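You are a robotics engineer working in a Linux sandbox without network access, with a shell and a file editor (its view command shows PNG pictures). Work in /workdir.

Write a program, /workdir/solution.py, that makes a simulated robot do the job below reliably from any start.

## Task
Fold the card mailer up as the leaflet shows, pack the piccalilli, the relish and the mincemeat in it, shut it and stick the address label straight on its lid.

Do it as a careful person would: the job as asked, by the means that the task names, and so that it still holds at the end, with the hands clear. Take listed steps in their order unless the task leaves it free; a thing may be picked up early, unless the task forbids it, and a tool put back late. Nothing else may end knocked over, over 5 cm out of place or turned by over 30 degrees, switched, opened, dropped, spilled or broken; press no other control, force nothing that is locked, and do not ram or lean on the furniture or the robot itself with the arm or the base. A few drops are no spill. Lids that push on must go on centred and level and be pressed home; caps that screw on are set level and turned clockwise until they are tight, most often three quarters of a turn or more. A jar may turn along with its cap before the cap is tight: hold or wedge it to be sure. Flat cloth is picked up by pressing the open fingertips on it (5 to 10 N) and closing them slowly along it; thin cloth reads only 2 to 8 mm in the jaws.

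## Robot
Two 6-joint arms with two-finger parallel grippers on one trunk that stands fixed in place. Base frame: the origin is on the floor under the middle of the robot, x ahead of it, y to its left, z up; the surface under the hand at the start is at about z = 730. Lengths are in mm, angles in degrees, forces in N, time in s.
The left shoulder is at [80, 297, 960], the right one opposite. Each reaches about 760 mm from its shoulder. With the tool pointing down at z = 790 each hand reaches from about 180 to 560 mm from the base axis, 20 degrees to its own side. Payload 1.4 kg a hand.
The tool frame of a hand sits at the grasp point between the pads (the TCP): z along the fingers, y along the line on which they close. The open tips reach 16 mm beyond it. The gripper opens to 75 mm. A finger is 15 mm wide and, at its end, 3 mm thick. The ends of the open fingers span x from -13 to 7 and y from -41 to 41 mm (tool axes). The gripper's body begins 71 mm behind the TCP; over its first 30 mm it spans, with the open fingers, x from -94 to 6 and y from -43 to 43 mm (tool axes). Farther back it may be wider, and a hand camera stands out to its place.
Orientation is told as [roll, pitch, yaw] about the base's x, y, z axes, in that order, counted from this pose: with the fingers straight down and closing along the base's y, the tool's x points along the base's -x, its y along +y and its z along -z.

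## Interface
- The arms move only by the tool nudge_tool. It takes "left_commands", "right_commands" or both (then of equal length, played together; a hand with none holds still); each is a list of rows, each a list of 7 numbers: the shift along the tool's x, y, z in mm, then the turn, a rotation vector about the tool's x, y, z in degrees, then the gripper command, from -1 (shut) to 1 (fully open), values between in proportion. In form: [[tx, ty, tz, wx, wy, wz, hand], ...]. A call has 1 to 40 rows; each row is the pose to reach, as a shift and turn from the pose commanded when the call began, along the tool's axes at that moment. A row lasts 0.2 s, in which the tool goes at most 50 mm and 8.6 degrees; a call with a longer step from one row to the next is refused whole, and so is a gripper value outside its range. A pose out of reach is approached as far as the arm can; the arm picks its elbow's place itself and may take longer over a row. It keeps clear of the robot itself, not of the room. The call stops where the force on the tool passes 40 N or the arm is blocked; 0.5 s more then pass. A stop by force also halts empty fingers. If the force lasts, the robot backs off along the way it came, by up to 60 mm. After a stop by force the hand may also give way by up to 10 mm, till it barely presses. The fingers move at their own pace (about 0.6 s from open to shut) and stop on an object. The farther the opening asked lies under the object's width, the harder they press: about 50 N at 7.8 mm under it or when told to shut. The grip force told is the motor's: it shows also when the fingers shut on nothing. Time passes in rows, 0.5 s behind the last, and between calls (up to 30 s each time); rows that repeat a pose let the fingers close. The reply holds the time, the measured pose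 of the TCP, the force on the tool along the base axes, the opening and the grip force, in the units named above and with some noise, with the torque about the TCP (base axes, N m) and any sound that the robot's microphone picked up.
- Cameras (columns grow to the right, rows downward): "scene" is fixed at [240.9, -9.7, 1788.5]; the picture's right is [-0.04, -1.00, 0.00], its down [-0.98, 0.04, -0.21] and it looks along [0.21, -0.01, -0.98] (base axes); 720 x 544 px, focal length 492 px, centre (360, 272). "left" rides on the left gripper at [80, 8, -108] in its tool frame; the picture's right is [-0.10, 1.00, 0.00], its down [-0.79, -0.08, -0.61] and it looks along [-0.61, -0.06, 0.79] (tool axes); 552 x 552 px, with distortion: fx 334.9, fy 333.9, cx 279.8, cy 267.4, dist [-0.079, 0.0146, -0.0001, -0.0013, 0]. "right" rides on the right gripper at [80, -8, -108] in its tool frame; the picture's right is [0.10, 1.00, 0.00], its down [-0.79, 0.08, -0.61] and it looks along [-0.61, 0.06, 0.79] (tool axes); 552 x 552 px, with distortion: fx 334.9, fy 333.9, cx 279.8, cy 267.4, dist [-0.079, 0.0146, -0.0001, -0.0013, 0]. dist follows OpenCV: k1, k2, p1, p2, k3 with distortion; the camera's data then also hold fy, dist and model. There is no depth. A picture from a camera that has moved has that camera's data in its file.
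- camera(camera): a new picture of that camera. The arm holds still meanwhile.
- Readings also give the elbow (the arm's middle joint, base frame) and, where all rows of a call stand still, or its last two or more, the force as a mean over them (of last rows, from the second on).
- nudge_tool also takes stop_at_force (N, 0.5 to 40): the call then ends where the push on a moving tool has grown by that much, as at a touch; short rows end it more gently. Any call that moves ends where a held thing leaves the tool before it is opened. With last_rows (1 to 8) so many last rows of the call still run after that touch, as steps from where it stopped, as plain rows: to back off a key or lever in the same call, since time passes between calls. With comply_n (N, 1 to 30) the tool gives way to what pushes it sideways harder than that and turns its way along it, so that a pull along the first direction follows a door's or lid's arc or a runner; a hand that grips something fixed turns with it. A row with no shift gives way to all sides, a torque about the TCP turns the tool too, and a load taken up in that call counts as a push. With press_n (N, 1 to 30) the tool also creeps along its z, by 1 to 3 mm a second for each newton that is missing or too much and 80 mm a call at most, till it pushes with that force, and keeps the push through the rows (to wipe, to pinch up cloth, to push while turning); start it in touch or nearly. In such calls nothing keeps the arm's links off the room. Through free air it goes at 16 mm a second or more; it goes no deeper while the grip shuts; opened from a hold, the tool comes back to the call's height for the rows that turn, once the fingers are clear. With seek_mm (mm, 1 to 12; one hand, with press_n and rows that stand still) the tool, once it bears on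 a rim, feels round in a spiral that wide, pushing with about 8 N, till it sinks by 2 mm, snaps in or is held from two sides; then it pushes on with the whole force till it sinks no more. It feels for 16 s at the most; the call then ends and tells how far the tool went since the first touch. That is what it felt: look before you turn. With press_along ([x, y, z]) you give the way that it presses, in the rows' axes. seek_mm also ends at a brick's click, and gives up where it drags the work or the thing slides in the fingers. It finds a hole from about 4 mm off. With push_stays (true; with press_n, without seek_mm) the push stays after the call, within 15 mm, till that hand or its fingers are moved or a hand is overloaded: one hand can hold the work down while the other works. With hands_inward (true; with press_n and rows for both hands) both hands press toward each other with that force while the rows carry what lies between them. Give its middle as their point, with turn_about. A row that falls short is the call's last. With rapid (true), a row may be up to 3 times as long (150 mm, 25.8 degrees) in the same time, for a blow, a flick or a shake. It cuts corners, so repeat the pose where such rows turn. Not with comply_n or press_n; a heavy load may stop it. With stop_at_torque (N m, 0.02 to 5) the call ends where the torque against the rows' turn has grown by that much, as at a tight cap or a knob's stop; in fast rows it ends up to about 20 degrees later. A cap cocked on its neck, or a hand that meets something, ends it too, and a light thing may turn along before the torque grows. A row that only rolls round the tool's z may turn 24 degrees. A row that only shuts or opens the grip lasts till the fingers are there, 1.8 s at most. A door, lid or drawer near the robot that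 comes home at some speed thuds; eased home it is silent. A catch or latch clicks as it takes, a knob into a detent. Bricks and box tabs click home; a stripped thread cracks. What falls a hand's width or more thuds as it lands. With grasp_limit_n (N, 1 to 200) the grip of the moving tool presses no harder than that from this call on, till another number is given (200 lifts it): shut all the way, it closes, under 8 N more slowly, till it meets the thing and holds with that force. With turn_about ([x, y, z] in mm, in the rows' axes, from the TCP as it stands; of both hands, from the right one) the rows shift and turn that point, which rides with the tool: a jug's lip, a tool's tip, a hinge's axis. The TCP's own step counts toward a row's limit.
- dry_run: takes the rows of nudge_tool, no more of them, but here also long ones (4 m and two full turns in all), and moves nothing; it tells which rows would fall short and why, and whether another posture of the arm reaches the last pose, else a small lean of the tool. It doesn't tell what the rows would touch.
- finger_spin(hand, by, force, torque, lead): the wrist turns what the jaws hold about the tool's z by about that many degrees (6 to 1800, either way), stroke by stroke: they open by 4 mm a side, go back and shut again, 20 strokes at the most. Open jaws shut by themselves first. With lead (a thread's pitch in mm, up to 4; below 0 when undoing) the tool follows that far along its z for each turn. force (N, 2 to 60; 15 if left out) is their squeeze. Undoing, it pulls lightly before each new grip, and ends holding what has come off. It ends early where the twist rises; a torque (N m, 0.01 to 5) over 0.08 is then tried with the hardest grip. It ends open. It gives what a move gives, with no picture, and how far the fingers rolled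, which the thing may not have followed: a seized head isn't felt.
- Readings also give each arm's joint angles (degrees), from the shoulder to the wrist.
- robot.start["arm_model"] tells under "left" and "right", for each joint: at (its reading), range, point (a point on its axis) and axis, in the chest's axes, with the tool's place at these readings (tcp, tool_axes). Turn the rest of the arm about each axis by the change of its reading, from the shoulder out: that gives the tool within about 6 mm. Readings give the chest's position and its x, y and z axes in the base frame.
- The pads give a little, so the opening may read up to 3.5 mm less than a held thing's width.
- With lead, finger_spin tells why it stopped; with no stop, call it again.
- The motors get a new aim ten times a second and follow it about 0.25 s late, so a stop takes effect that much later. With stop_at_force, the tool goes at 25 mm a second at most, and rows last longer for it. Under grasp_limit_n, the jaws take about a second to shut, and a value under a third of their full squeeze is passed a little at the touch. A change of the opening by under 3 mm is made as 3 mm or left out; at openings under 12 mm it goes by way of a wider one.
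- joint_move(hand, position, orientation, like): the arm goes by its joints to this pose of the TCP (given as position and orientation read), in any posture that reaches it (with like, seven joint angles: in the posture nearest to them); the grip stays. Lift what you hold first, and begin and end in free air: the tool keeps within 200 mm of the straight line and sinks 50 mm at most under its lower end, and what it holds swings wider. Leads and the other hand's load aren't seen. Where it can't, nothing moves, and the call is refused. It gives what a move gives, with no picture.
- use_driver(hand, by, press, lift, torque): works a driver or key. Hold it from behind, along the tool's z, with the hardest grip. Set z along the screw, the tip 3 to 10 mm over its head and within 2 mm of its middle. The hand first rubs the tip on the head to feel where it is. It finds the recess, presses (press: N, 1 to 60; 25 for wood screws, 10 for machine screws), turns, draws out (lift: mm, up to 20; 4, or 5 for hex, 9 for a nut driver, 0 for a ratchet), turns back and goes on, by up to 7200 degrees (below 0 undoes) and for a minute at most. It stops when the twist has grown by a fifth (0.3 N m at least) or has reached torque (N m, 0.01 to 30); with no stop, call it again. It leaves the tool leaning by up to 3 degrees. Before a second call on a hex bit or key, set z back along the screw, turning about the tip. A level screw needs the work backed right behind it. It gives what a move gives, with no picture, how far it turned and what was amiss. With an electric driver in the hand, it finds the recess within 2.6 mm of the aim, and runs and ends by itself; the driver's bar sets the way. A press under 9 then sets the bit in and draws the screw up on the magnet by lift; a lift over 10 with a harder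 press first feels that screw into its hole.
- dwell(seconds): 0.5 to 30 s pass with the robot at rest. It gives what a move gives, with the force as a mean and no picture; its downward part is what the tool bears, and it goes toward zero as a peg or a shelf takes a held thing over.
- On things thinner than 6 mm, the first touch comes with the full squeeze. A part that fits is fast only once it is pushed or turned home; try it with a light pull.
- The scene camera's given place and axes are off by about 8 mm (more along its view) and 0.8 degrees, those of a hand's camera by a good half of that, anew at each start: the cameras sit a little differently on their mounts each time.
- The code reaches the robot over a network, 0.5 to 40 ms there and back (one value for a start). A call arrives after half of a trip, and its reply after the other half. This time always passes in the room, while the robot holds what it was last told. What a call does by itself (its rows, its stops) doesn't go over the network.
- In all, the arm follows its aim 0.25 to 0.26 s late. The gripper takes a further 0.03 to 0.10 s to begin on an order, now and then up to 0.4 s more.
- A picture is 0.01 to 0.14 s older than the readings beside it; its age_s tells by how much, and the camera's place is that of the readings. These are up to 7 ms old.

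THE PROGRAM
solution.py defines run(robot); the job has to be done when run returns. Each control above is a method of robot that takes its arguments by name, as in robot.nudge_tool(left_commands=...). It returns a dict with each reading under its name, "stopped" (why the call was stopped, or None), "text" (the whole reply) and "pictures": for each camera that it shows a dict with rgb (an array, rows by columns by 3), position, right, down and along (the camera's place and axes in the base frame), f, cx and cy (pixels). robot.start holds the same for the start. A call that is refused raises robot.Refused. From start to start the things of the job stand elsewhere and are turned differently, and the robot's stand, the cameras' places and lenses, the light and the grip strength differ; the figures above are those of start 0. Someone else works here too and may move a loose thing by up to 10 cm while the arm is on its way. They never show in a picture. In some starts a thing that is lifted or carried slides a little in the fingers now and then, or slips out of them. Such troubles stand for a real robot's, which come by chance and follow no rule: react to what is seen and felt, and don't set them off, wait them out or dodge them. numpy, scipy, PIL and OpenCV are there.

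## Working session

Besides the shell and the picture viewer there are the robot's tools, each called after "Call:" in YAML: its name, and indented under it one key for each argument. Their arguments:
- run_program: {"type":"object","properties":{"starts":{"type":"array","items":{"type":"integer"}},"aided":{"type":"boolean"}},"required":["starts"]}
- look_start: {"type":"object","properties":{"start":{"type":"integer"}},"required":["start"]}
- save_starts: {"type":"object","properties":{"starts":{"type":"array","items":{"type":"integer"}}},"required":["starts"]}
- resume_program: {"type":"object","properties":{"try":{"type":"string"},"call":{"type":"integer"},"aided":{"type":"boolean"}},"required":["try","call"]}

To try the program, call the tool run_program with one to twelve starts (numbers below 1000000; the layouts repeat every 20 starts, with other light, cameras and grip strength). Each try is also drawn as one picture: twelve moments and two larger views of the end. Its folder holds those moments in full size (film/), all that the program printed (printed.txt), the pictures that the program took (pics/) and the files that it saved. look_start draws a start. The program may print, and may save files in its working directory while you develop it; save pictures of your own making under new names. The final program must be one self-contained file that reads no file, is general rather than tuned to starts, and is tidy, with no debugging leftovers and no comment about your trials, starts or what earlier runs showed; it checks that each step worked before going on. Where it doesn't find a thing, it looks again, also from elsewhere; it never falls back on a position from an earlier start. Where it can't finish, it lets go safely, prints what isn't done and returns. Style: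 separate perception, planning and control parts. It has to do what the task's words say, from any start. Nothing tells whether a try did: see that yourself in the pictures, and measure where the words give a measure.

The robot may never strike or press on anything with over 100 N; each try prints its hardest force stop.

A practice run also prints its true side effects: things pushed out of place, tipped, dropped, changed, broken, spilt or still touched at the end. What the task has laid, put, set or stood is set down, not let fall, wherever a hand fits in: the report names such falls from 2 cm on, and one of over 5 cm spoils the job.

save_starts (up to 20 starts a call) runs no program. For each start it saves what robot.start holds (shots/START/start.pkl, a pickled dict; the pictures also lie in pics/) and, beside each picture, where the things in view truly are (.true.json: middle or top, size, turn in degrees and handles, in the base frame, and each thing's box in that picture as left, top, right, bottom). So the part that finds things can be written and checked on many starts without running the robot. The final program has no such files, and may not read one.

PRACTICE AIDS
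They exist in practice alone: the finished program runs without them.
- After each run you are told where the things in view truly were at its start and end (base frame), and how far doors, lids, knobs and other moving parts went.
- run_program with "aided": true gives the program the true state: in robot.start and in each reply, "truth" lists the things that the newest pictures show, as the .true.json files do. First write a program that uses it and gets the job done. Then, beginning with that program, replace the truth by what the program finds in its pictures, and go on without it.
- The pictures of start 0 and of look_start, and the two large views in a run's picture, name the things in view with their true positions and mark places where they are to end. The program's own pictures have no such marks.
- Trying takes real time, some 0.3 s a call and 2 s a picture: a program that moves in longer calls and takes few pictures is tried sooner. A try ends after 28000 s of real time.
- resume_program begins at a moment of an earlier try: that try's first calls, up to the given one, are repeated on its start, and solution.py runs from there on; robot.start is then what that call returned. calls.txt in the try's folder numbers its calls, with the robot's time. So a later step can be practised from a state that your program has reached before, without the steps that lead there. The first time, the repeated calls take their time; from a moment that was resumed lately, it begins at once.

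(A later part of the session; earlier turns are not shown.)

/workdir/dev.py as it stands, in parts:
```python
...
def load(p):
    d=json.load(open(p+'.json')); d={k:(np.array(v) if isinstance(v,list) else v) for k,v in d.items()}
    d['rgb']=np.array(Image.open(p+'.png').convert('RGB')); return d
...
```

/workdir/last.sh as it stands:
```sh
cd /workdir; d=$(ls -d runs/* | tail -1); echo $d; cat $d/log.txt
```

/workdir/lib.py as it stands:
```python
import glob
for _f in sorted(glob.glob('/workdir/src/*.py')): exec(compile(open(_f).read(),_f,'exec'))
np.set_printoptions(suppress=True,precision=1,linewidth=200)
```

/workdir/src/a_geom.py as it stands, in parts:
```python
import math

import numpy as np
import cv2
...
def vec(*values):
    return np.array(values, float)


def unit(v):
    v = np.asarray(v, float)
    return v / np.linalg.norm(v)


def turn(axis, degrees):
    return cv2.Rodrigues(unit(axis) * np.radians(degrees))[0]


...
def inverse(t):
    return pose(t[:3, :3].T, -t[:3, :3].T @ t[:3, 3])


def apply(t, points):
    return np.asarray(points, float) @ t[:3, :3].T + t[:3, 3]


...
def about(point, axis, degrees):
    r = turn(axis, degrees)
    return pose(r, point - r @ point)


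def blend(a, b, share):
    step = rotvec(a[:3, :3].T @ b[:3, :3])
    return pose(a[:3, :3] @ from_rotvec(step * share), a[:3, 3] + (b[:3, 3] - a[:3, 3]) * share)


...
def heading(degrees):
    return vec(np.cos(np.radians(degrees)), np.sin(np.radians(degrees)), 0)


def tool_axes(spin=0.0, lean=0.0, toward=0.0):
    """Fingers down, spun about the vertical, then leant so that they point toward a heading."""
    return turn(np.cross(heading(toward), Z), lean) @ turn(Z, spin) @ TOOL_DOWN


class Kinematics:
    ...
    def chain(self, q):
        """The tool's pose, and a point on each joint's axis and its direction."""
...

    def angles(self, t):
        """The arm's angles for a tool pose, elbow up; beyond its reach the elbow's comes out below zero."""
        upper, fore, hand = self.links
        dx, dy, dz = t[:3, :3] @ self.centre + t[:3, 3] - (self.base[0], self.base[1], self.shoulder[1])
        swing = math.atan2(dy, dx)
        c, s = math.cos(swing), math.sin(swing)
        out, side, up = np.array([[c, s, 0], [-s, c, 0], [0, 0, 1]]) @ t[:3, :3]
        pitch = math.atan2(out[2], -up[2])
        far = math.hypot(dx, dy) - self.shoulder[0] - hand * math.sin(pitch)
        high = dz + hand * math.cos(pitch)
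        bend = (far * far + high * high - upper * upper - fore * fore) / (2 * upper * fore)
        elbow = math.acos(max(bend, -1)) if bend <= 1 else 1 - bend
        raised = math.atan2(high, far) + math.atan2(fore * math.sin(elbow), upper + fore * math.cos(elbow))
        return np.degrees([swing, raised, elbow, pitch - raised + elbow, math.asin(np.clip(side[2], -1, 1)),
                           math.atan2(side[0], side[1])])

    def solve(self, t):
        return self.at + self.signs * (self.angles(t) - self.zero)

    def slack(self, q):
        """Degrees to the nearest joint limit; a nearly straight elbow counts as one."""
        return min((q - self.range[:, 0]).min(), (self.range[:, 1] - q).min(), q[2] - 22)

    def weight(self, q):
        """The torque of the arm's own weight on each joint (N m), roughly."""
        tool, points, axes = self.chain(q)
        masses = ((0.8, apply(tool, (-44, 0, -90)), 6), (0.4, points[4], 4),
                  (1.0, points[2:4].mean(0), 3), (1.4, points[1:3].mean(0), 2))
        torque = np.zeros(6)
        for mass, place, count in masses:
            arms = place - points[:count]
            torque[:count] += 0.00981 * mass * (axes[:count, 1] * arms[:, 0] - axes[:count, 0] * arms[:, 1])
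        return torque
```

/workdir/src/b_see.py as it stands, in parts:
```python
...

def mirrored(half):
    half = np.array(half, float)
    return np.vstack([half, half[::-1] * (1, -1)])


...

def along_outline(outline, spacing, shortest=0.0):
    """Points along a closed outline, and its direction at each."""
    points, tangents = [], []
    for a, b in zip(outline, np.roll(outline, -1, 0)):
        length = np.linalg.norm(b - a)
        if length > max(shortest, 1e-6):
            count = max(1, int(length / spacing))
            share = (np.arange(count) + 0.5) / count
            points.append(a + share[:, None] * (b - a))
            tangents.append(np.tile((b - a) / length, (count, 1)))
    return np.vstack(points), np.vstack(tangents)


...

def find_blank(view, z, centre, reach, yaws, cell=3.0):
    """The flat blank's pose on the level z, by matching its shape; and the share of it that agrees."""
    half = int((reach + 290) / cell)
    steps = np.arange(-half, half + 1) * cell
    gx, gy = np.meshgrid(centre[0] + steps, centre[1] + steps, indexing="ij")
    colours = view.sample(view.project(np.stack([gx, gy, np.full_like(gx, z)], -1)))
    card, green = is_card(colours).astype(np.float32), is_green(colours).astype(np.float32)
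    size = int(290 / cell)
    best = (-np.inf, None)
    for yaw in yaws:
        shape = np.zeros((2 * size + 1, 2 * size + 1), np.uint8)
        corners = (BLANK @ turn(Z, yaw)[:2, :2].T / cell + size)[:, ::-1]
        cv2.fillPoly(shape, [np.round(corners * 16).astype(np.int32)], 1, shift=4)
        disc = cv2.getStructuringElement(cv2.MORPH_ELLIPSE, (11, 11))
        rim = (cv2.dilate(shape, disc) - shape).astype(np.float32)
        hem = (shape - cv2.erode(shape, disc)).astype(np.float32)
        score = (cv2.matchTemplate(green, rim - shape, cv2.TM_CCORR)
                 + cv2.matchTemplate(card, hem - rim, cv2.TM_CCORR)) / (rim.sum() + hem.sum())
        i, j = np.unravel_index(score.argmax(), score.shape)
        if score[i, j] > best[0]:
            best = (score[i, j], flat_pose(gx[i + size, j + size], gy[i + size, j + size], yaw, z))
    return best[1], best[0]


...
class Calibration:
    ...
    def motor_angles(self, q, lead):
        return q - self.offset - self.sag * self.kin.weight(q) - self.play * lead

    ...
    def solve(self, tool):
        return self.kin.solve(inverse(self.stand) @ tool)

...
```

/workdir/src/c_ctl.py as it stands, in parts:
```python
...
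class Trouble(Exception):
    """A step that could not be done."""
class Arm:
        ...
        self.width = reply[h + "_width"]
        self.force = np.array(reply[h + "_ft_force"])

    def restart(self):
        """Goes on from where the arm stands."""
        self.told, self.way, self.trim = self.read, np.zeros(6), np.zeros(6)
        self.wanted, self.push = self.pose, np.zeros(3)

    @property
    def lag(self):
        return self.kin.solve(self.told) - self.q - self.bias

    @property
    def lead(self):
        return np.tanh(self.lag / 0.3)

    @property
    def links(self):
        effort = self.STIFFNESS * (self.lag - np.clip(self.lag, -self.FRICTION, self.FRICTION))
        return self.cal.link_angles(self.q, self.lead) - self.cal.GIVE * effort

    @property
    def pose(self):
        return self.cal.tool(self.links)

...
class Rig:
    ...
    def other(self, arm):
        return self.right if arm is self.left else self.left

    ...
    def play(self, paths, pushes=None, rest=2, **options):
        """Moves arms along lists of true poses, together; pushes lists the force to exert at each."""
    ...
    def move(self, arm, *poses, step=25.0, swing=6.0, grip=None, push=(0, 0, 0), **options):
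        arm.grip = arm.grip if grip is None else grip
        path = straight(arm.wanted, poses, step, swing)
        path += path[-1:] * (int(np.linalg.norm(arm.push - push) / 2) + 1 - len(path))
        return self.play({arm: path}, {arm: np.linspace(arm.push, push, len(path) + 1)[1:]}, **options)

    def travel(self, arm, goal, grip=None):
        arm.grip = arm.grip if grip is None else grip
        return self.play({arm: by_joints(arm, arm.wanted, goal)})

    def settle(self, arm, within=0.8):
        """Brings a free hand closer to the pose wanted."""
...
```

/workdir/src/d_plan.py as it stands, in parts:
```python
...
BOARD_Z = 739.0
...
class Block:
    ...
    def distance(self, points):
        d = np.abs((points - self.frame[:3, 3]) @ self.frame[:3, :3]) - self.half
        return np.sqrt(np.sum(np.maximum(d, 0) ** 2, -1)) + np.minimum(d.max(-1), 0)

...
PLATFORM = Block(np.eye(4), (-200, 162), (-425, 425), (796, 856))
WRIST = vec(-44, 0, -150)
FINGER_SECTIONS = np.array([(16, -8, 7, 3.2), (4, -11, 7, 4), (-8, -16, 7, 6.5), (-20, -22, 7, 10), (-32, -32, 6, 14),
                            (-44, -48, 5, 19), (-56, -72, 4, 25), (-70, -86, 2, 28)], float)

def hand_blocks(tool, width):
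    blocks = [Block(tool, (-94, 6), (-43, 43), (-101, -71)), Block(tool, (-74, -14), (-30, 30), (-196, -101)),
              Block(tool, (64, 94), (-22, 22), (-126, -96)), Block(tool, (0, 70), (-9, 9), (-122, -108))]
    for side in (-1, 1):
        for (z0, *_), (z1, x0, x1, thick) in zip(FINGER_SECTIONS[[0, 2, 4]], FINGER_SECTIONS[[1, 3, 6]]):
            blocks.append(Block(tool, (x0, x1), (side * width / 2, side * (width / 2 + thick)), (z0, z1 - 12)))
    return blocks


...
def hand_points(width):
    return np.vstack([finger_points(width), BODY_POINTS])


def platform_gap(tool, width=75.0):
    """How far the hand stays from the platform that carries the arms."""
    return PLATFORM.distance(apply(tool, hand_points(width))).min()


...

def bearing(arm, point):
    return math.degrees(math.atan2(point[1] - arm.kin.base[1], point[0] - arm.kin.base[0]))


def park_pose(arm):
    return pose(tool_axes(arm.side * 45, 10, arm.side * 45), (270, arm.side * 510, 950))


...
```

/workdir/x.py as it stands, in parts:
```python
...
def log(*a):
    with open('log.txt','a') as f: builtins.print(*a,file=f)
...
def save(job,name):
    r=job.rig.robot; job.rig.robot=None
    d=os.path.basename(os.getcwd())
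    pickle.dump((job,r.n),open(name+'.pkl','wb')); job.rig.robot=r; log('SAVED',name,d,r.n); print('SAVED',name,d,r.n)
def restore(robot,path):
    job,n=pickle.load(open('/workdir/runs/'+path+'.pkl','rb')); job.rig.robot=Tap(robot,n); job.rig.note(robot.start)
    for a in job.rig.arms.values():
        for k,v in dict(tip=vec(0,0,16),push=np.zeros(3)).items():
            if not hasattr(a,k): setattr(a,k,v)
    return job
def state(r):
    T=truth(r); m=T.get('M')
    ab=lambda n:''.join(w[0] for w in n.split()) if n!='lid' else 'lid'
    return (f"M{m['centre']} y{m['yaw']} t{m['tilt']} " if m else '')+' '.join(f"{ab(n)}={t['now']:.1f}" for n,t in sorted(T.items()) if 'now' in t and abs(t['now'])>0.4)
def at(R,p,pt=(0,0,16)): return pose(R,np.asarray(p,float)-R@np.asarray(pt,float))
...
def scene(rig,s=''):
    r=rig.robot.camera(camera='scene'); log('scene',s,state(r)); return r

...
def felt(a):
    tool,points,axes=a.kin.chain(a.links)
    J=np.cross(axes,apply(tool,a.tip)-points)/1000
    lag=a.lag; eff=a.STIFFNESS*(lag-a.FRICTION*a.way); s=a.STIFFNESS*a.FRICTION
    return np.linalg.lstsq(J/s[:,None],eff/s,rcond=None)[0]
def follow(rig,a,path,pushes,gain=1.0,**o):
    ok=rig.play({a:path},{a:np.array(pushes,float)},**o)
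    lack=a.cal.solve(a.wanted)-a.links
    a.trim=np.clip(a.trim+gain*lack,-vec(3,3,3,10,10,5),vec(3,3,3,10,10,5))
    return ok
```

```bash
cd /workdir; sh last.sh | cut -c1-190
```

```text
runs/025_start2
down t=212.9 tip [-115.6  -49.5    2. ] err [-4.6 -4.4  1. ] felt [ 0.5  0.6 -2. ] [350.0, -29.0, 740.0] y-90.0 t0 fw=8.1
catch t=214.2 tip [-103.   -46.3    2.4] err [-0.  -1.3  1.4] felt [ 3.2  0.3 -1.8] [350.0, -29.0, 740.0] y-90.0 t0 fw=10.9
th 22 t=215.6 tip [-103.1  -47.9    6.1] err [-2.4 -2.9 -2.7] felt [ 7.1 -0.1  2.2] [350.0, -29.0, 740.0] y-90.0 t0 fw=16.2
th 31 t=216.9 tip [-98.2 -49.3  17.3] err [-1.  -4.3  1. ] felt [10.2  0.8  0.4] [350.0, -29.0, 740.0] y-90.0 t0 fw=29.7
th 40 t=218.2 tip [-94.9 -49.7  22.2] err [-2.2 -4.7 -0.9] felt [9.  1.4 1.5] [350.0, -29.0, 740.0] y-90.0 t0 fw=35.8
th 52 t=219.6 tip [-84.6 -49.4  33.1] err [ 0.1 -4.4  1.9] felt [ 7.5  2.2 -0.1] [350.0, -29.0, 740.0] y-90.0 t0 fw=52.0
th 65 t=220.9 tip [-58.9 -40.2  39.9] err [16.2  4.7  5.1] felt [ 5.9  2.4 -2.4] [350.0, -29.0, 740.0] y-90.0 t0 fw=82.0
th 78 t=222.3 tip [-56.7 -36.8  35.2] err [ 7.7  8.2 -0.5] felt [ 4.3  1.2 -1.7] [350.0, -29.0, 740.0] y-90.0 t0 fw=83.6
th 90 t=223.6 tip [-44.1 -36.6  34.5] err [9.  8.4 0.5] felt [ 6.2  0.1 -1.7] [350.0, -29.0, 740.0] y-90.0 t0 fw=103.8
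SAVED b 025_start2 96
again t=224.8 tip [-43.3 -35.9  34.8] err [9.7 9.1 0.8] felt [ 5.3 -1.2 -0.3] [351.0, -29.0, 740.0] y-90.0 t0 fw=104.0
rest t=226.9 tip [-82.3 -43.8  25.7] err [ 7.7  1.2 -2.3] felt [-1.5 -0.2  3. ] [351.0, -29.0, 740.0] y-90.0 t0 fw=55.0
th 100 t=229.8 tip [-45.1 -43.8  34.8] err [1.7 1.2 1.1] felt [ 4.7 -1.1  1. ] [351.0, -29.0, 740.0] y-90.0 t0 fw=100.8
th 110 t=231.2 tip [-39.3 -43.6  33.9] err [1.5 1.4 1.5] felt [ 4.1 -0.9 -1.6] [351.0, -29.0, 740.0] y-90.0 t0 fw=110.2
again t=232.3 tip [-37.7 -43.4  33.3] err [3.1 1.6 1. ] felt [ 3.9 -0.9 -1.8] [351.0, -29.0, 740.0] y-90.0 t0 fw=112.5
rest t=234.8 tip [-84.9 -45.8  24.7] err [ 5.1 -0.9 -3.3] felt [-1.5 -0.1  3.3] [351.0, -29.0, 740.0] y-90.0 t0 fw=63.1
5s t=240.4 tip [-85.  -45.8  24.7] err [ 5.  -0.8 -3.3] felt [-1.5 -0.1  3.3] [351.0, -29.0, 740.0] y-90.0 t0 fw=63.1
th 110 t=243.3 tip [-35.7 -43.3  33.3] err [5.1 1.6 0.9] felt [ 3.2 -1.  -1.6] [351.0, -29.0, 740.0] y-90.0 t0 fw=114.8
th 130 t=244.6 tip [-25.9 -42.5  27.7] err [3.9 2.4 1. ] felt [ 1.3 -1.  -4.8] [351.0, -29.0, 740.0] y-90.0 t0 fw=132.5
again t=245.8 tip [-25.2 -42.1  27.9] err [4.7 2.9 1.2] felt [ 1.1 -0.9 -4.9] [351.0, -29.0, 740.0] y-90.0 t0 fw=132.8
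rest t=248.5 tip [-83.9 -46.   24.7] err [ 6.1 -1.  -3.3] felt [-1.7 -0.2  3.7] [351.0, -29.0, 740.0] y-90.0 t0 fw=73.7 lfe=-1.3 rfe=-1.3
SAVED a 025_start2 109
```

```bash
cd /workdir; cat > solution.py <<'E'
import sys; sys.path.insert(0,'/workdir')
from x import *
def run(robot):
    job=restore(robot,'022_start2/a'); rig=job.rig; a=job.right; h=job.left
    job.box=job.box@pose(None,(2,1,0))
    B=job.box; Bi=inverse(B)
    def rep(s=''): log(s,f't={rig.reply["time"]}','tip',apply(Bi,a.at).round(1),'err',(a.at-apply(a.wanted,a.tip)).round(1),'felt',felt(a).round(1),'H',apply(Bi,h.at).round(0),state(rig.reply)[1:])
    Rh=tool_axes(-90,38,-15); h.tip=vec(0,0,16)
    H=lambda z:at(Rh,apply(B,(-10,25,z)),h.tip)
    C=vec(51.5,0,-1.5)
    def frame(b,y,depth,roll,extra=0,out=0):
        T=about(C,Y,-b); p=apply(T,(196.4-(y-80.5)*15/42.4+out,-y,-3)); e=T[:3,:3]@unit((15,42.4,0))
        x=-e; z=unit(-Z+x*x[2]); R=np.c_[x,np.cross(z,x),z]
        R=R@turn(X,roll)@turn(Y,-extra)
        return at(B[:3,:3]@R,apply(B,p-(0,0,depth)),a.tip)
    rig.move(a,pose(None,(0,0,45))@a.wanted); a.tip=vec(0,-25,16)
    g=frame(0,95,-30,-4.5,0,6); log(apply(Bi@g,(0,-25,16)),apply(Bi@g,(0,25,16)),apply(Bi@frame(40,95,0,0,10),(0,0,-100)),platform_gap(H(0),0))
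    rig.travel(a,g,grip=50/37.5-1)
    rig.travel(h,H(40),grip=-1); rig.move(h,H(2),step=8); rig.move(h,H(2),push=(0,0,-20))
    rig.move(a,frame(0,95,-6,-4.5,0,6),step=10); rig.settle(a); rep('over')
    rig.move(a,frame(0,95,1,-4.5,0,5),step=2,push=(0,0,-1)); rep('down')
    n=heading(160.5)
    rig.move(a,frame(0,95,.5,-4.5),push=6*n-(0,0,1)); rep('catch')
    def force(b,inplane):
        T=turn(Y,-b); return T@(inplane*n+Z*min(b/12,1)*2.2)
    try:
        for b0,b1 in((0,6),(6,20),(20,38)):
            bs=np.linspace(b0,b1,5)[1:]
            rig.play({a:[frame(b,95,0,-4.5) for b in bs]},{a:[force(b,6) for b in bs]},rest=1); rep(f'b {b1}')
            if np.linalg.norm(a.at-apply(a.wanted,a.tip))>20: raise Trouble('slip')
        rig.move(a,frame(15,95,0,-4.5,0,18),step=15); rep('rest'); scene(rig)
        save(job,'b')
        rig.move(a,frame(12,98,18,0,15,14),step=15); rep('deep')
        def deep(b):
            if b<90: return frame(b,98,18,0,np.interp(b,[12,90],[18,6])),turn(Y,-b)@(Z*min((b-10)/20,1)*2.2-X*np.interp(b,[12,40,90],[3,3,0]))
            T=about(C,Y,-b); return at(frame(90,98,18,0,6)[:3,:3],apply(B@T,(172,-95,-3)),a.tip),T[:3,:3]@Z*2.2
        for b0,b1 in((12,35),(35,60),(60,85),(85,110),(110,130)):
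            pp=[deep(b) for b in np.linspace(b0,b1,6)[1:]]
            follow(rig,a,[p[0] for p in pp],[p[1] for p in pp],rest=1); rep(f'b {b1}')
        a.trim*=0
        rig.move(a,deep(90)[0],deep(60)[0],frame(50,98,18,0,10,30),step=20); rep('rest'); scene(rig)
    except Trouble as e: log(e)
    save(job,'a')
E
python -c "
from x import *
e=unit((15,42.4,0));x=-e;z=-Z;R=np.c_[x,np.cross(z,x),z];print(R,tool_axes(70.5)); R2=R@turn(X,-4.5);print(R2@vec(0,-25,16),R2@vec(0,25,16)); print(R@turn(Y,-10)@Z)"
```

```text
[[-0.3 -0.9 -0. ]
 [-0.9  0.3 -0. ]
 [-0.   0.  -1. ]] [[-0.3 -0.9  0. ]
 [-0.9  0.3  0. ]
 [ 0.   0.  -1. ]]
[ 22.3  -7.9 -17.9] [-24.7   8.7 -14. ]
[ 0.1  0.2 -1. ]
```

Call:
resume_program:
  try: "022_start2"
  call: 82
  aided: true

```text
start 2: the program crashed; ended at 199 s after 1 calls; force stops 0; side effects: none; picture: runs/026_start2/film.png
truly, at the start (base frame, mm): card mailer middle [347.0, -30.0, 740.0], turned -90.0 degrees; piccalilli middle [340.0, 287.0, 758.0], turned 177.0 degrees; card mailer inside top [351.0, -30.0, 742.0], turned -90.0 degrees; relish middle [282.0, 208.0, 758.0], turned -91.0 degrees; mincemeat middle [600.0, 274.0, 758.0], turned -96.0 degrees; address label middle [461.0, -365.0, 814.0], turned -90.0 degrees; card mailer left inner wall middle [348.0, 147.0, 740.0], turned to -0.0 degrees (shut 90.0, open 0.0); card mailer right outer wall middle [346.0, -147.0, 740.0], turned to 0.0 degrees (shut 90.0, open 0.0); card mailer right front ear middle [270.0, -139.0, 740.0], turned to -0.0 degrees (shut 90.0, open 0.0); card mailer front wall middle [269.0, -29.0, 740.0], turned to 0.0 degrees (shut 90.0, open 0.0); card mailer right wall top middle [346.0, -177.0, 740.0], turned to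 -0.0 degrees (shut 90.0, open 0.0); card mailer left wall top middle [348.0, 118.0, 740.0], turned to -0.0 degrees (shut 90.0, open 0.0); card mailer right inner wall middle [346.0, -206.0, 740.0], turned to -0.0 degrees (shut 90.0, open 0.0); card mailer right back ear middle [423.0, -140.0, 740.0], turned to 0.0 degrees (shut 90.0, open 0.0); card mailer left outer wall middle [347.0, 88.0, 740.0], turned to 0.0 degrees (shut 90.0, open 0.0); card mailer back wall middle [425.0, -30.0, 740.0], turned to -0.0 degrees (shut 90.0, open 0.0)
truly, at the end (base frame, mm): card mailer middle [349.0, -29.0, 740.0], turned -90.0 degrees; piccalilli middle [340.0, 287.0, 758.0], turned 177.0 degrees; card mailer inside top [353.0, -29.0, 742.0], turned -90.0 degrees; relish middle [282.0, 208.0, 758.0], turned -91.0 degrees; mincemeat middle [600.0, 274.0, 758.0], turned -96.0 degrees; address label middle [461.0, -365.0, 814.0], turned -90.0 degrees; card mailer front wall middle [272.0, -29.0, 746.0], turned to 13.1 degrees (shut 90.0, open 0.0); card mailer right front ear middle [272.0, -139.0, 746.0], turned to 0.1 degrees (shut 90.0, open 0.0); card mailer right outer wall middle [348.0, -147.0, 741.0], turned to 0.4 degrees (shut 90.0, open 0.0); parcel project board middle [414.0, -30.0, 734.0], turned -90.0 degrees; card mailer right wall top middle [348.0, -177.0, 741.0], turned to -0.0 degrees (shut 90.0, open 0.0); card mailer left front ear middle [273.0, 81.0, 746.0], turned to 0.1 degrees (shut 90.0, open 0.0); card mailer back wall middle [427.0, -30.0, 741.0], turned to 0.0 degrees (shut 90.0, open 0.0); card mailer left outer wall middle [349.0, 88.0, 741.0], turned to 0.1 degrees (shut 90.0, open 0.0); card mailer right inner wall middle [348.0, -206.0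, 741.0], turned to -0.0 degrees (shut 90.0, open 0.0); card mailer right back ear middle [425.0, -140.0, 741.0], turned to 0.1 degrees (shut 90.0, open 0.0)
truly, parts that move: card mailer left inner wall turns from 90 (shut) to 0 (open) degrees: -0 at the start, -0 to -0 on the way, -0 at the end; card mailer right outer wall turns from 90 (shut) to 0 (open) degrees: 0 at the start, 0 to 0.4 on the way, 0.4 at the end; card mailer right front ear turns from 90 (shut) to 0 (open) degrees: -0 at the start, -0 to 0.1 on the way, 0.1 at the end; card mailer front wall turns from 90 (shut) to 0 (open) degrees: 0 at the start, 0 to 13.1 on the way, 13.1 at the end; card mailer right wall top turns from 90 (shut) to 0 (open) degrees: -0 at the start, -0 to -0 on the way, -0 at the end; card mailer left wall top turns from 90 (shut) to 0 (open) degrees: -0 at the start, -0 to -0 on the way, -0 at the end; card mailer right inner wall turns from 90 (shut) to 0 (open) degrees: -0 at the start, -0 to -0 on the way, -0 at the end; card mailer right back ear turns from 90 (shut) to 0 (open) degrees: 0 at the start, 0 to 0.1 on the way, 0.1 at the end
Traceback (most recent call last):
  File "solution.py", line 18, in run
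    rig.travel(a,g,grip=50/37.5-1)
    ~~~~~~~~~~^^^^^^^^^^^^^^^^^^^^
  File "/workdir/src/c_ctl.py", line 174, in travel
    return self.play({arm: by_joints(arm, arm.wanted, goal)})
           ~~~~~~~~~^^^^^^^^^^^^^^^^^^^^^^^^^^^^^^^^^^^^^^^^^
  File "/workdir/src/c_ctl.py", line 150, in play
    commands = {arm: [arm.command(*aim) for aim in zip(path, pushes[arm])] for arm, path in paths.items()}
                      ~~~~~~~~~~~^^^^^^
  File "/workdir/src/c_ctl.py", line 71, in command
    raise Trouble(f"the {self.hand} hand cannot reach {np.round(tool[:3, 3])}")
lib.Trouble: the right hand cannot reach [483. -97. 791.]
```

```bash
cd /workdir; sh last.sh | cut -c1-200
```

```text
runs/026_start2
[197.3 -95.   27. ] [150.3 -78.4  30.9] [ 123.9 -131.1  194.5] 41.49552271528272
```

```bash
cd /workdir; cat > t.py <<'E'
from x import *
job,n=pickle.load(open('runs/022_start2/a.pkl','rb')); a=job.right
print(a.kin.range, a.kin.links, a.kin.shoulder, a.cal.offset, a.cal.sag)
for R,name in((tool_axes(70.5)@turn(X,-4.5),'roll'),(tool_axes(70.5),'vert'),(tool_axes(70,15,25),'out15'),(tool_axes(70,30,25),'out30')):
  for r in (400,440,470,500,530,560,590):
    p=vec(60,-300,742)+r*heading(25); q=a.cal.motor_angles(a.cal.solve(at(R,p)),0)
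    print(name,r,q.round(0),round(a.kin.slack(q)))
E
python t.py
```

```text
[[-148.  173.]
 [ -88.  118.]
 [   2.  175.]
 [ -88.   88.]
 [   2.  178.]
 [-118.  118.]] [np.float64(263.97571858032694), np.float64(252.23207567635006), np.float64(73.93090701928173)] [ 20. 960.] [-1.   0.2  0.8 -1.  -2.9  1.2] [-0.   0.1  0.1  0.4  0.9  0. ]
roll 400 [ 29.  53.  79.  51.  89. -44.] 37
roll 440 [ 28.  62.  61.  60.  89. -44.] 28
roll 470 [ 28.  72.  41.  70.  89. -44.] 18
roll 500 [ 28.  89.   6.  88.  89. -44.] -16
roll 530 [ 28.  97.  -8.  95.  89. -45.] -30
roll 560 [ 28. 104. -23. 102.  89. -45.] -45
roll 590 [ 28. 112. -38. 110.  89. -45.] -60
vert 400 [ 30.  50.  85.  46.  92. -42.] 42
vert 440 [ 30.  59.  68.  54.  92. -43.] 34
vert 470 [ 30.  67.  51.  62.  92. -43.] 26
vert 500 [ 29.  86.  12.  82.  92. -43.] -10
vert 530 [ 29.  93.  -1.  88.  92. -43.] -23
vert 560 [ 29. 100. -16.  96.  92. -44.] -38
vert 590 [ 29. 108. -31. 103.  92. -44.] -53
out15 400 [ 31.  39. 107.  20.  93. -41.] 68
out15 440 [ 30.  45.  94.  26.  93. -42.] 62
out15 470 [ 30.  51.  84.  31.  93. -42.] 57
out15 500 [ 30.  57.  71.  37.  93. -42.] 49
out15 530 [ 29.  65.  56.  45.  93. -43.] 34
out15 560 [ 29.  77.  30.  57.  93. -43.] 8
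out15 590 [ 29.  92.   2.  72.  93. -43.] -20
out30 400 [ 31.  32. 126.  -7.  95. -41.] 49
out30 440 [ 31.  38. 115.  -2.  95. -42.] 60
out30 470 [ 30.  42. 106.   2.  94. -42.] 69
out30 500 [ 30.  47.  96.   7.  94. -42.] 71
out30 530 [ 30.  52.  86.  12.  94. -42.] 64
out30 560 [ 30.  58.  74.  18.  94. -43.] 52
out30 590 [ 29.  65.  59.  26.  94. -43.] 37
```

```bash
cd /workdir; cat lib.py; python - <<'E'
import re
p='src/a_geom.py'; s=open(p).read()
old=s[s.index("    def angles(self, t):"):s.index("    def weight(self, q):")]
new='''    def angles(self, t):
        """The arm's angles for tool poses, elbow up; beyond its reach the elbow's comes out below zero."""
        upper, fore, hand = self.links
        r = t[..., :3, :3]
        dx, dy, dz = (r @ self.centre + t[..., :3, 3] - (self.base[0], self.base[1], self.shoulder[1])).T
        swing = np.arctan2(dy, dx)
        c, s = np.cos(swing), np.sin(swing)
        side = c * r[..., 1, :].T - s * r[..., 0, :].T
        pitch = np.arctan2(c * r[..., 0, 2] + s * r[..., 1, 2], -r[..., 2, 2])
        far = np.hypot(dx, dy) - self.shoulder[0] - hand * np.sin(pitch)
        high = dz + hand * np.cos(pitch)
        bend = (far * far + high * high - upper * upper - fore * fore) / (2 * upper * fore)
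        elbow = np.arccos(np.clip(bend, -1, 1)) + np.minimum(1 - bend, 0)
        raised = np.arctan2(high, far) + np.arctan2(fore * np.sin(elbow), upper + fore * np.cos(elbow))
        return np.degrees([swing, raised, elbow, pitch - raised + elbow, np.arcsin(np.clip(side[2], -1, 1)),
                           np.arctan2(side[0], side[1])]).T

    def solve(self, t):
        return self.at + self.signs * (self.angles(t) - self.zero)

    def slack(self, q):
        """Degrees to the nearest joint limit; a nearly straight or tightly folded elbow counts as one."""
        elbow = q[..., 2]
        return np.minimum(np.minimum(q - self.range[:, 0], self.range[:, 1] - q).min(-1),
                          np.minimum(elbow - 22, 160 - elbow))

    def forearm(self, t):
        """Points along the middle of the wrist and forearm, for each tool pose."""
        swing, raised, elbow, wrist = np.radians(self.angles(t)).T[:4]
        slope, pitch = raised - elbow, wrist + raised - elbow
        ahead = np.stack([np.cos(swing), np.sin(swing), 0 * swing], -1)
        centre = t[:, :3, :3] @ self.centre + t[:, :3, 3]
        joint = centre - self.links[2] * (ahead * np.sin(pitch)[:, None] - Z * np.cos(pitch)[:, None])
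        along = ahead * np.cos(slope)[:, None] + Z * np.sin(slope)[:, None]
        return np.stack([(centre + joint) / 2] + [joint - back * along for back in (0, 50, 100, 160, 220)], 1)

'''
s=s.replace(old,new)
s=s.replace("import math\n","import math\nfrom collections import namedtuple\n")
s+='''

# ----------------------------------------------------------------------
# The mailer: its origin is the middle of its floor's upper face, x points to the lid, y to the left
# ----------------------------------------------------------------------

THICK = 3.0
SIDES = {"left": 1, "right": -1}


def mirrored(half):
    half = np.array(half, float)
    return np.vstack([half, half[::-1] * (1, -1)])


def lift(points, z=0.0):
    return np.c_[points, np.full(len(points), z)]


def along_outline(outline, spacing, shortest=0.0):
    """Points along a closed outline, and its direction at each."""
    points, tangents = [], []
    for a, b in zip(outline, np.roll(outline, -1, 0)):
        length = np.linalg.norm(b - a)
        if length > max(shortest, 1e-6):
            count = max(1, int(length / spacing))
            share = (np.arange(count) + 0.5) / count
            points.append(a + share[:, None] * (b - a))
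            tangents.append(np.tile((b - a) / length, (count, 1)))
    return np.vstack(points), np.vstack(tangents)


class Panel:
    """A piece of the blank, as it lies flat, and the crease by which it hangs on its parent."""

    def __init__(self, parent, crease, outward, outline):
        self.parent, self.outward = parent, np.asarray(outward, float)
        self.hinge = self.outward * crease - Z * THICK / 2
        self.axis = np.cross(self.outward, Z)
        self.outline = np.array(outline, float)
        low, high = self.outline.min(0), self.outline.max(0)
        grid = np.mgrid[low[0] + 6:high[0]:13, low[1] + 6:high[1]:13].reshape(2, -1).T
        self.cloud = lift(np.vstack([along_outline(self.outline, 7.0)[0], grid[self.covers(grid)]]), -THICK / 2)

    def covers(self, points):
        a, b = self.outline, np.roll(self.outline, -1, 0)
        x, y = points[:, :1], points[:, 1:2]
        beside = (a[:, 1] > y) != (b[:, 1] > y)
        cut = a[:, 0] + (y - a[:, 1]) * (b[:, 0] - a[:, 0]) / np.where(a[:, 1] == b[:, 1], 1, b[:, 1] - a[:, 1])
        return np.sum(beside & (x < cut), 1) % 2 == 1


def cut_panels():
    ear = np.array([(52.9, 87.4), (52.9, 130), (58.3, 134.3), (86.1, 134.3), (100.5, 109.3), (102, 87.4)])
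    wing = np.array([(106, 79), (108.1, 86.9), (111.4, 93.8), (117.3, 101.2), (126.4, 109.3), (137.3, 116.6),
                     (148.5, 122.9), (181.4, 122.9), (196.9, 79)])
    outer = mirrored([(90.7, 52.7), (143.8, 52.7)])[:, ::-1]
    top = mirrored([(143.8, 48.9), (150.6, 48.5)])[:, ::-1]
    inner = mirrored([(150.6, 48.5), (200.7, 45.7), (200.7, 9.5), (203.6, 9)])[:, ::-1]
    panels = {
        "base": Panel(None, 0, X, mirrored([(-51.5, 90.7), (51.5, 90.7)])),
        "front wall": Panel("base", 51.5, -X, mirrored([(-93.7, 0.1), (-95, 5), (-98.8, 8.9), (-104, 10.3),
                                                        (-104, 87.7), (-51.5, 87.7)])),
        "back wall": Panel("base", 51.5, X, mirrored([(51.5, 87.7), (104, 87.7)])),
        "lid": Panel("back wall", 104, X, mirrored([(104, 79.5), (202, 79.5)])),
        "tuck flap": Panel("lid", 202, X, mirrored([(202, 74.7), (227.9, 74.7), (235.8, 73.2), (243.1, 68.4),
                                                    (248.1, 61.2), (249.7, 52.4)]))}
    for side, s in SIDES.items():
        panels[side + " front ear"] = Panel("front wall", 87.4, s * Y, ear * (-1, s))
        panels[side + " back ear"] = Panel("back wall", 87.4, s * Y, ear * (1, s))
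        panels[side + " wing"] = Panel("lid", 79, s * Y, wing * (1, s))
        panels[side + " outer wall"] = Panel("base", 90.7, s * Y, outer * (1, s))
        panels[side + " wall top"] = Panel(side + " outer wall", 143.8, s * Y, top * (1, s))
        panels[side + " inner wall"] = Panel(side + " wall top", 150.6, s * Y, inner * (1, s))
    return panels


PANELS = cut_panels()


class Mailer:
    """The mailer's place and the angles of its creases."""

    def __init__(self, place, angles=None):
        self.place = place
        self.angles = {**dict.fromkeys(PANELS, 0.0), **(angles or {})}
        self.frames = {"base": place}
        for name, panel in list(PANELS.items())[1:]:
            self.frames[name] = self.frames[panel.parent] @ about(panel.hinge, panel.axis, self.angles[name])

    def bent(self, angles):
        return Mailer(self.place, {**self.angles, **angles})

    def moved(self, place):
        return Mailer(place, self.angles)

    def point(self, name, *flat):
        return apply(self.frames[name], flat)

    def direction(self, name, flat):
        return self.frames[name][:3, :3] @ flat

    def cloud(self, without=()):
        return np.vstack([apply(self.frames[name], panel.cloud) for name, panel in PANELS.items() if name not in without])
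'''
open(p,'w').write(s)
p='src/b_see.py'; s=open(p).read()
for a,b in (("def mirrored(half)","BLANK = "),("def along_outline","def find_blank")):
    s=s[:s.index(a)]+s[s.index(b):]
open(p,'w').write(s)
p='src/d_plan.py'; s=open(p).read()
s=s.replace('''def bearing(arm, point):''','''def box_distance(points, low, high):
    total = 0
    for p, a, b in zip(points, low, high):
        total = total + np.square(np.maximum(np.maximum(a - p, p - b), 0))
    return np.sqrt(total)


def room_wanted(z):
    """The clearance that a part of the hand should keep: none at the fingertips."""
    return np.clip(0.14 * (6 - z), 0, 12)


def margins(arm, tools, width, cloud, other=None):
    """For each tool pose, by how much the fingers, and the rest of the arm, clear all things."""
    turns, places = tools[:, :3, :3].astype(np.float32), tools[:, :3, 3].astype(np.float32)
    outline = hand_points(width)
    spread = outline @ turns.transpose(0, 2, 1) + places[:, None]
    above = spread[..., 2] - BOARD_Z - room_wanted(outline[:, 2])
    fingers = above[:, outline[:, 2] > -60].min(1)
    rest = np.minimum(above[:, outline[:, 2] <= -60].min(1), PLATFORM.distance(spread).min(1) - 8)
    forearm = arm.kin.forearm(tools)
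    rest = np.minimum(rest, PLATFORM.distance(forearm).min(1) - 50)
    rest = np.minimum(rest, np.linalg.norm(forearm[:, :, None] - cloud[::9], axis=-1).min((1, 2)) - 55)
    if other is not None:
        tool, other_width = other.wanted, other.opening
        cloud = np.vstack([cloud, apply(tool, hand_points(other_width))])
        mine = np.concatenate([(turns @ WRIST + places)[:, None], forearm], 1)
        theirs = np.vstack([apply(tool, WRIST), other.kin.forearm(tool[None])[0]])
        apart = np.linalg.norm(mine[:, :, None] - theirs, axis=-1)
        rest = np.minimum(rest, np.minimum(apart[:, 0, 0] - 150, apart.min((1, 2)) - 115))
    near = cloud[np.linalg.norm(cloud - places.mean(0), axis=1) < 235 + np.ptp(places, axis=0).max()]
    if len(near):
        x, y, z = np.moveaxis((near.astype(np.float32) - places[:, None]) @ turns, -1, 0)
        y = np.abs(y)
        for low, high in BODY:
            rest = np.minimum(rest, box_distance((x, y, z), low, high).min(1) - 12)
        depth, low_x, high_x, thick = FINGER_SECTIONS[::-1].T
        outside = np.stack([np.maximum(np.interp(z, depth, low_x) - x, x - 7) * 0.9,
                            np.maximum(width / 2 - y, y - width / 2 - np.interp(z, depth, thick)),
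                            np.maximum(z - 16, -71 - z)])
        gap = np.linalg.norm(np.maximum(outside, 0), axis=0) + np.minimum(outside.max(0), 0)
        fingers = np.minimum(fingers, (gap - room_wanted(z)).min(1))
    return fingers, rest


def strain(arm, tools, width, cloud, other):
    """What speaks against each tool pose: nearness to things and to the joints' limits."""
    slack = arm.kin.slack(arm.cal.solve(tools))
    cost = np.where(slack < 4, np.inf, 0.05 * np.maximum(20 - slack, 0) ** 2)
    able = np.flatnonzero(np.isfinite(cost))
    for part in np.array_split(able, len(able) // 100 + 1) if len(able) else ():
        fingers, rest = margins(arm, tools[part], width, cloud, other)
        cost[part] += 1.5 * np.maximum(-fingers, 0) ** 2 + 0.1 * np.maximum(10 - rest, 0) ** 2
        cost[part[rest < -8]] = np.inf
    return cost


def postures(spins, leans, headings):
    """All these ways of holding the hand."""
    return np.array([tool_axes(spin, lean, toward) for spin in spins for lean in leans
                     for toward in (headings if lean else headings[:1])])


def lean_of(turns):
    return np.degrees(np.arccos(np.clip(-turns[..., 2, 2], -1, 1)))


def fingertip(width, finger):
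    """The middle of one finger's end (finger is 1 or -1), or of both together (0), in the tool's frame."""
    return vec(0, finger * (width / 2 + 1.6), 16)


Touch = namedtuple("Touch", "point into mailer width finger", defaults=(0.0, 0))


def touching(turns, touch):
    """The tool poses, with these axes, in which the fingertip bears on a point, pushing along a direction."""
    into = np.asarray(touch.into, float)
    reach = np.abs(into @ turns) @ vec(7.5, 1.6 if touch.finger else 3.2 + touch.width / 2, 0)
    tools = np.tile(np.eye(4), (len(turns), 1, 1))
    tools[:, :3, :3] = turns
    tools[:, :3, 3] = touch.point - reach[:, None] * into - turns @ fingertip(touch.width, touch.finger)
    return tools


def plan_stroke(arm, touches, turns, things, other=None, liking=0.0, turning=None):
    """The best tool pose for each touch, and their cost. With turning the hand may turn by so much between them."""
    total = np.zeros(len(turns)) + liking
    between = np.degrees(np.arccos(np.clip((np.einsum("aij,bij->ab", turns, turns) - 1) / 2, -1, 1))) if turning else 0
    options, came_from = [], []
    for touch in touches:
        if turning and options:
            ways = total[:, None] + np.where(between <= turning, 0.004 * between ** 2, np.inf)
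            came_from.append(ways.argmin(0))
            total = ways.min(0)
        options.append(touching(turns, touch))
        alive = np.isfinite(total)
        total[alive] += strain(arm, options[-1][alive], touch.width, np.vstack([touch.mailer.cloud(), things]), other)
        if not np.isfinite(total).any():
            raise Trouble(f"the {arm.hand} hand has no room at {np.round(touch.point)}")
    chosen = [int(total.argmin())]
    for k in range(len(touches) - 1):
        chosen.append(came_from[-1 - k][chosen[-1]] if turning else chosen[0])
    return [tools[i] for tools, i in zip(options, chosen[::-1])], total.min()


def plan_route(arm, goal, width, cloud, other):
    """Poses that lead through free air to the goal: the shortest of a number of ways round."""
    start = arm.wanted
    ends = margins(arm, np.array([start, goal]), width, cloud, other)
    least = [min(wanted, end.min() - 1) for wanted, end in zip((6, 2), ends)]
    rng = np.random.default_rng(0)
    routes = [[goal]]
    for _ in range(150):
        rise = vec(rng.uniform(-90, 10), arm.side * rng.uniform(-20, 130), rng.uniform(20, 200)) * rng.uniform(0.25, 1)
        aside = pose(None, rise)
        routes.append([aside @ start, aside @ goal, goal] if rng.random() < 0.6 else
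                      [aside @ blend(start, goal, rng.uniform(0, 1)), goal])
    routes += [[pose(None, up * Z) @ start, park_pose(arm), pose(None, down * Z) @ goal, goal]
               for up in (10, 60, 120) for down in (10, 60, 120)]
    angles = [arm.cal.solve(np.array([start] + route)) for route in routes]
    for q in sorted(angles, key=lambda q: np.abs(np.diff(q, axis=0) * (2, 2, 1.5, 1, 1, 0.7)).max(1).sum()):
        if arm.kin.slack(q[1:]).min() < 3:
            continue
        steps = np.vstack([np.linspace(a, b, int(np.abs((b - a) * (2, 2, 1.5, 1, 1, 0.7)).max() / 5) + 2)[1:]
                           for a, b in zip(q, q[1:])])
        path = np.array([arm.cal.tool(step) for step in steps])
        if all(found.min() >= wanted for found, wanted in zip(margins(arm, path, width, cloud, other), least)):
            return list(path[:-1]) + [goal]
    raise Trouble(f"the {arm.hand} hand finds no free way to {np.round(goal[:3, 3])}")


def bearing(arm, point):''')
s=s.replace('''def hand_blocks(tool, width):''','''BODY = np.array([[(-94, -43, -101), (6, 43, -71)], [(-74, -30, -196), (-14, 30, -101)],
                 [(64, -22, -126), (94, 22, -96)], [(0, -9, -122), (70, 9, -108)]], np.float32)


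def hand_blocks(tool, width):''')
open(p,'w').write(s)
p='src/c_ctl.py'; s=open(p).read()
s=s.replace('''    @property
    def lag(self):''','''    @property
    def opening(self):
        return 37.5 * (self.grip + 1)

    @property
    def lag(self):''')
open(p,'w').write(s)
E
cat > t.py <<'E'
from x import *
import time
job,n=pickle.load(open('runs/022_start2/a.pkl','rb')); a=job.right; h=job.left
M=Mailer(job.box,{'front wall':10}); print(len(M.cloud()))
T=a.wanted; q=a.kin.solve(T); print(q, a.kin.chain(q)[1][2:4], a.kin.forearm(T[None])[0][[1,5]])
turns=postures(range(-180,180,30),(0,15,30,45),range(0,360,30)); print(len(turns))
t=time.time(); P,c=plan_stroke(h,[Touch(M.point('base',0,40,z),-Z,M) for z in (30,0)],turns,np.zeros((0,3)),a,lean_of(turns)*.1); print(time.time()-t,c,P[0])
t=time.time(); r=plan_route(h,P[0],0,M.cloud(),a); print(time.time()-t,len(r))
print([ (t['name'],t['centre'],t.get('size')) for t in json.load(open('shots/2/pics/000_scene.true.json')) if 'lid' in t['name'] or 'wing' in t['name'] or 'tuck' in t['name'] or 'mailer' not in t['name']])
E
python t.py
```

```text
import glob
for _f in sorted(glob.glob('/workdir/src/*.py')): exec(compile(open(_f).read(),_f,'exec'))
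np.set_printoptions(suppress=True,precision=1,linewidth=200)
1299
[ 42.7  53.4  81.3  68.2  70.2 -51.3] [[ 230.2 -142.2 1117.3]
 [ 389.1    4.6  987.5]] [[ 389.1    4.6  987.5]
 [ 250.5 -123.5 1100.7]]
444
0.04988384246826172 25.23707057811319 [[ -0.9  -0.5  -0.  343.8]
 [ -0.4   0.6  -0.7  22.2]
 [  0.4  -0.6  -0.7 787.9]
 [  0.    0.    0.    1. ]]
0.03107762336730957 28Traceback (most recent call last):
  File "/workdir/t.py", line 9, in <module>
    print([ (t['name'],t['centre'],t.get('size')) for t in json.load(open('shots/2/pics/000_scene.true.json')) if 'lid' in t['name'] or 'wing' in t['name'] or 'tuck' in t['name'] or 'mailer' not in t['name']])
                                                                                                                           ~^^^^^^^^
TypeError: string indices must be integers, not 'str'
```

```bash
cd /workdir; python - <<'E'
import json,glob
d=json.load(open('shots/2/pics/000_scene.true.json')); print(type(d), list(d)[:5] if isinstance(d,dict) else '')
names={}
for f in glob.glob('shots/*/pics/*.true.json'):
    d=json.load(open(f)); 
    for t in (d['things'] if 'things' in d else d.values() if isinstance(d,dict) else d):
        if isinstance(t,dict): names.setdefault(t['name'],t)
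print(sorted(names)); 
for k in ('card mailer','relish','address label','card mailer front wall'): print(names.get(k))
E
```

```text
<class 'dict'> ['time_s', 'things']
['address label', 'card mailer', 'card mailer back wall', 'card mailer front wall', 'card mailer inside', 'card mailer left back ear', 'card mailer left front ear', 'card mailer left inner wall', 'card mailer left lid wing', 'card mailer left outer wall', 'card mailer left wall top', 'card mailer right back ear', 'card mailer right front ear', 'card mailer right inner wall', 'card mailer right lid wing', 'card mailer right outer wall', 'card mailer right wall top', 'label feeder', 'mincemeat', 'parcel project board', 'piccalilli', 'relish']
{'name': 'card mailer', 'centre': [349.0, -8.0, 740.0], 'size': [181.0, 103.0, 3.0], 'yaw': -91.0, 'tilt': 0, 'foot_top_z': [739.0, 742.0], 'box': [345, 300, 414, 362]}
{'name': 'relish', 'centre': [445.0, 331.0, 758.0], 'size': [42.0, 42.0, 38.0], 'yaw': -91.0, 'tilt': 0, 'foot_top_z': [739.0, 777.0], 'box': [359, 224, 375, 244]}
{'name': 'address label', 'centre': [460.0, -344.0, 814.0], 'size': [85.0, 62.0, 0.0], 'yaw': -91.0, 'tilt': 0, 'foot_top_z': [814.0, 815.0], 'box': [469, 380, 517, 419]}
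{'name': 'card mailer front wall', 'centre': [271.0, -6.0, 740.0], 'moves': 'turns', 'axis': [0.01, 1.0, 0.0], 'pivot': [297.0, -7.0, 740.0], 'now': 0.0, 'shut_open': [90.0, 0.0], 'box': [324, 310, 370, 366]}
```

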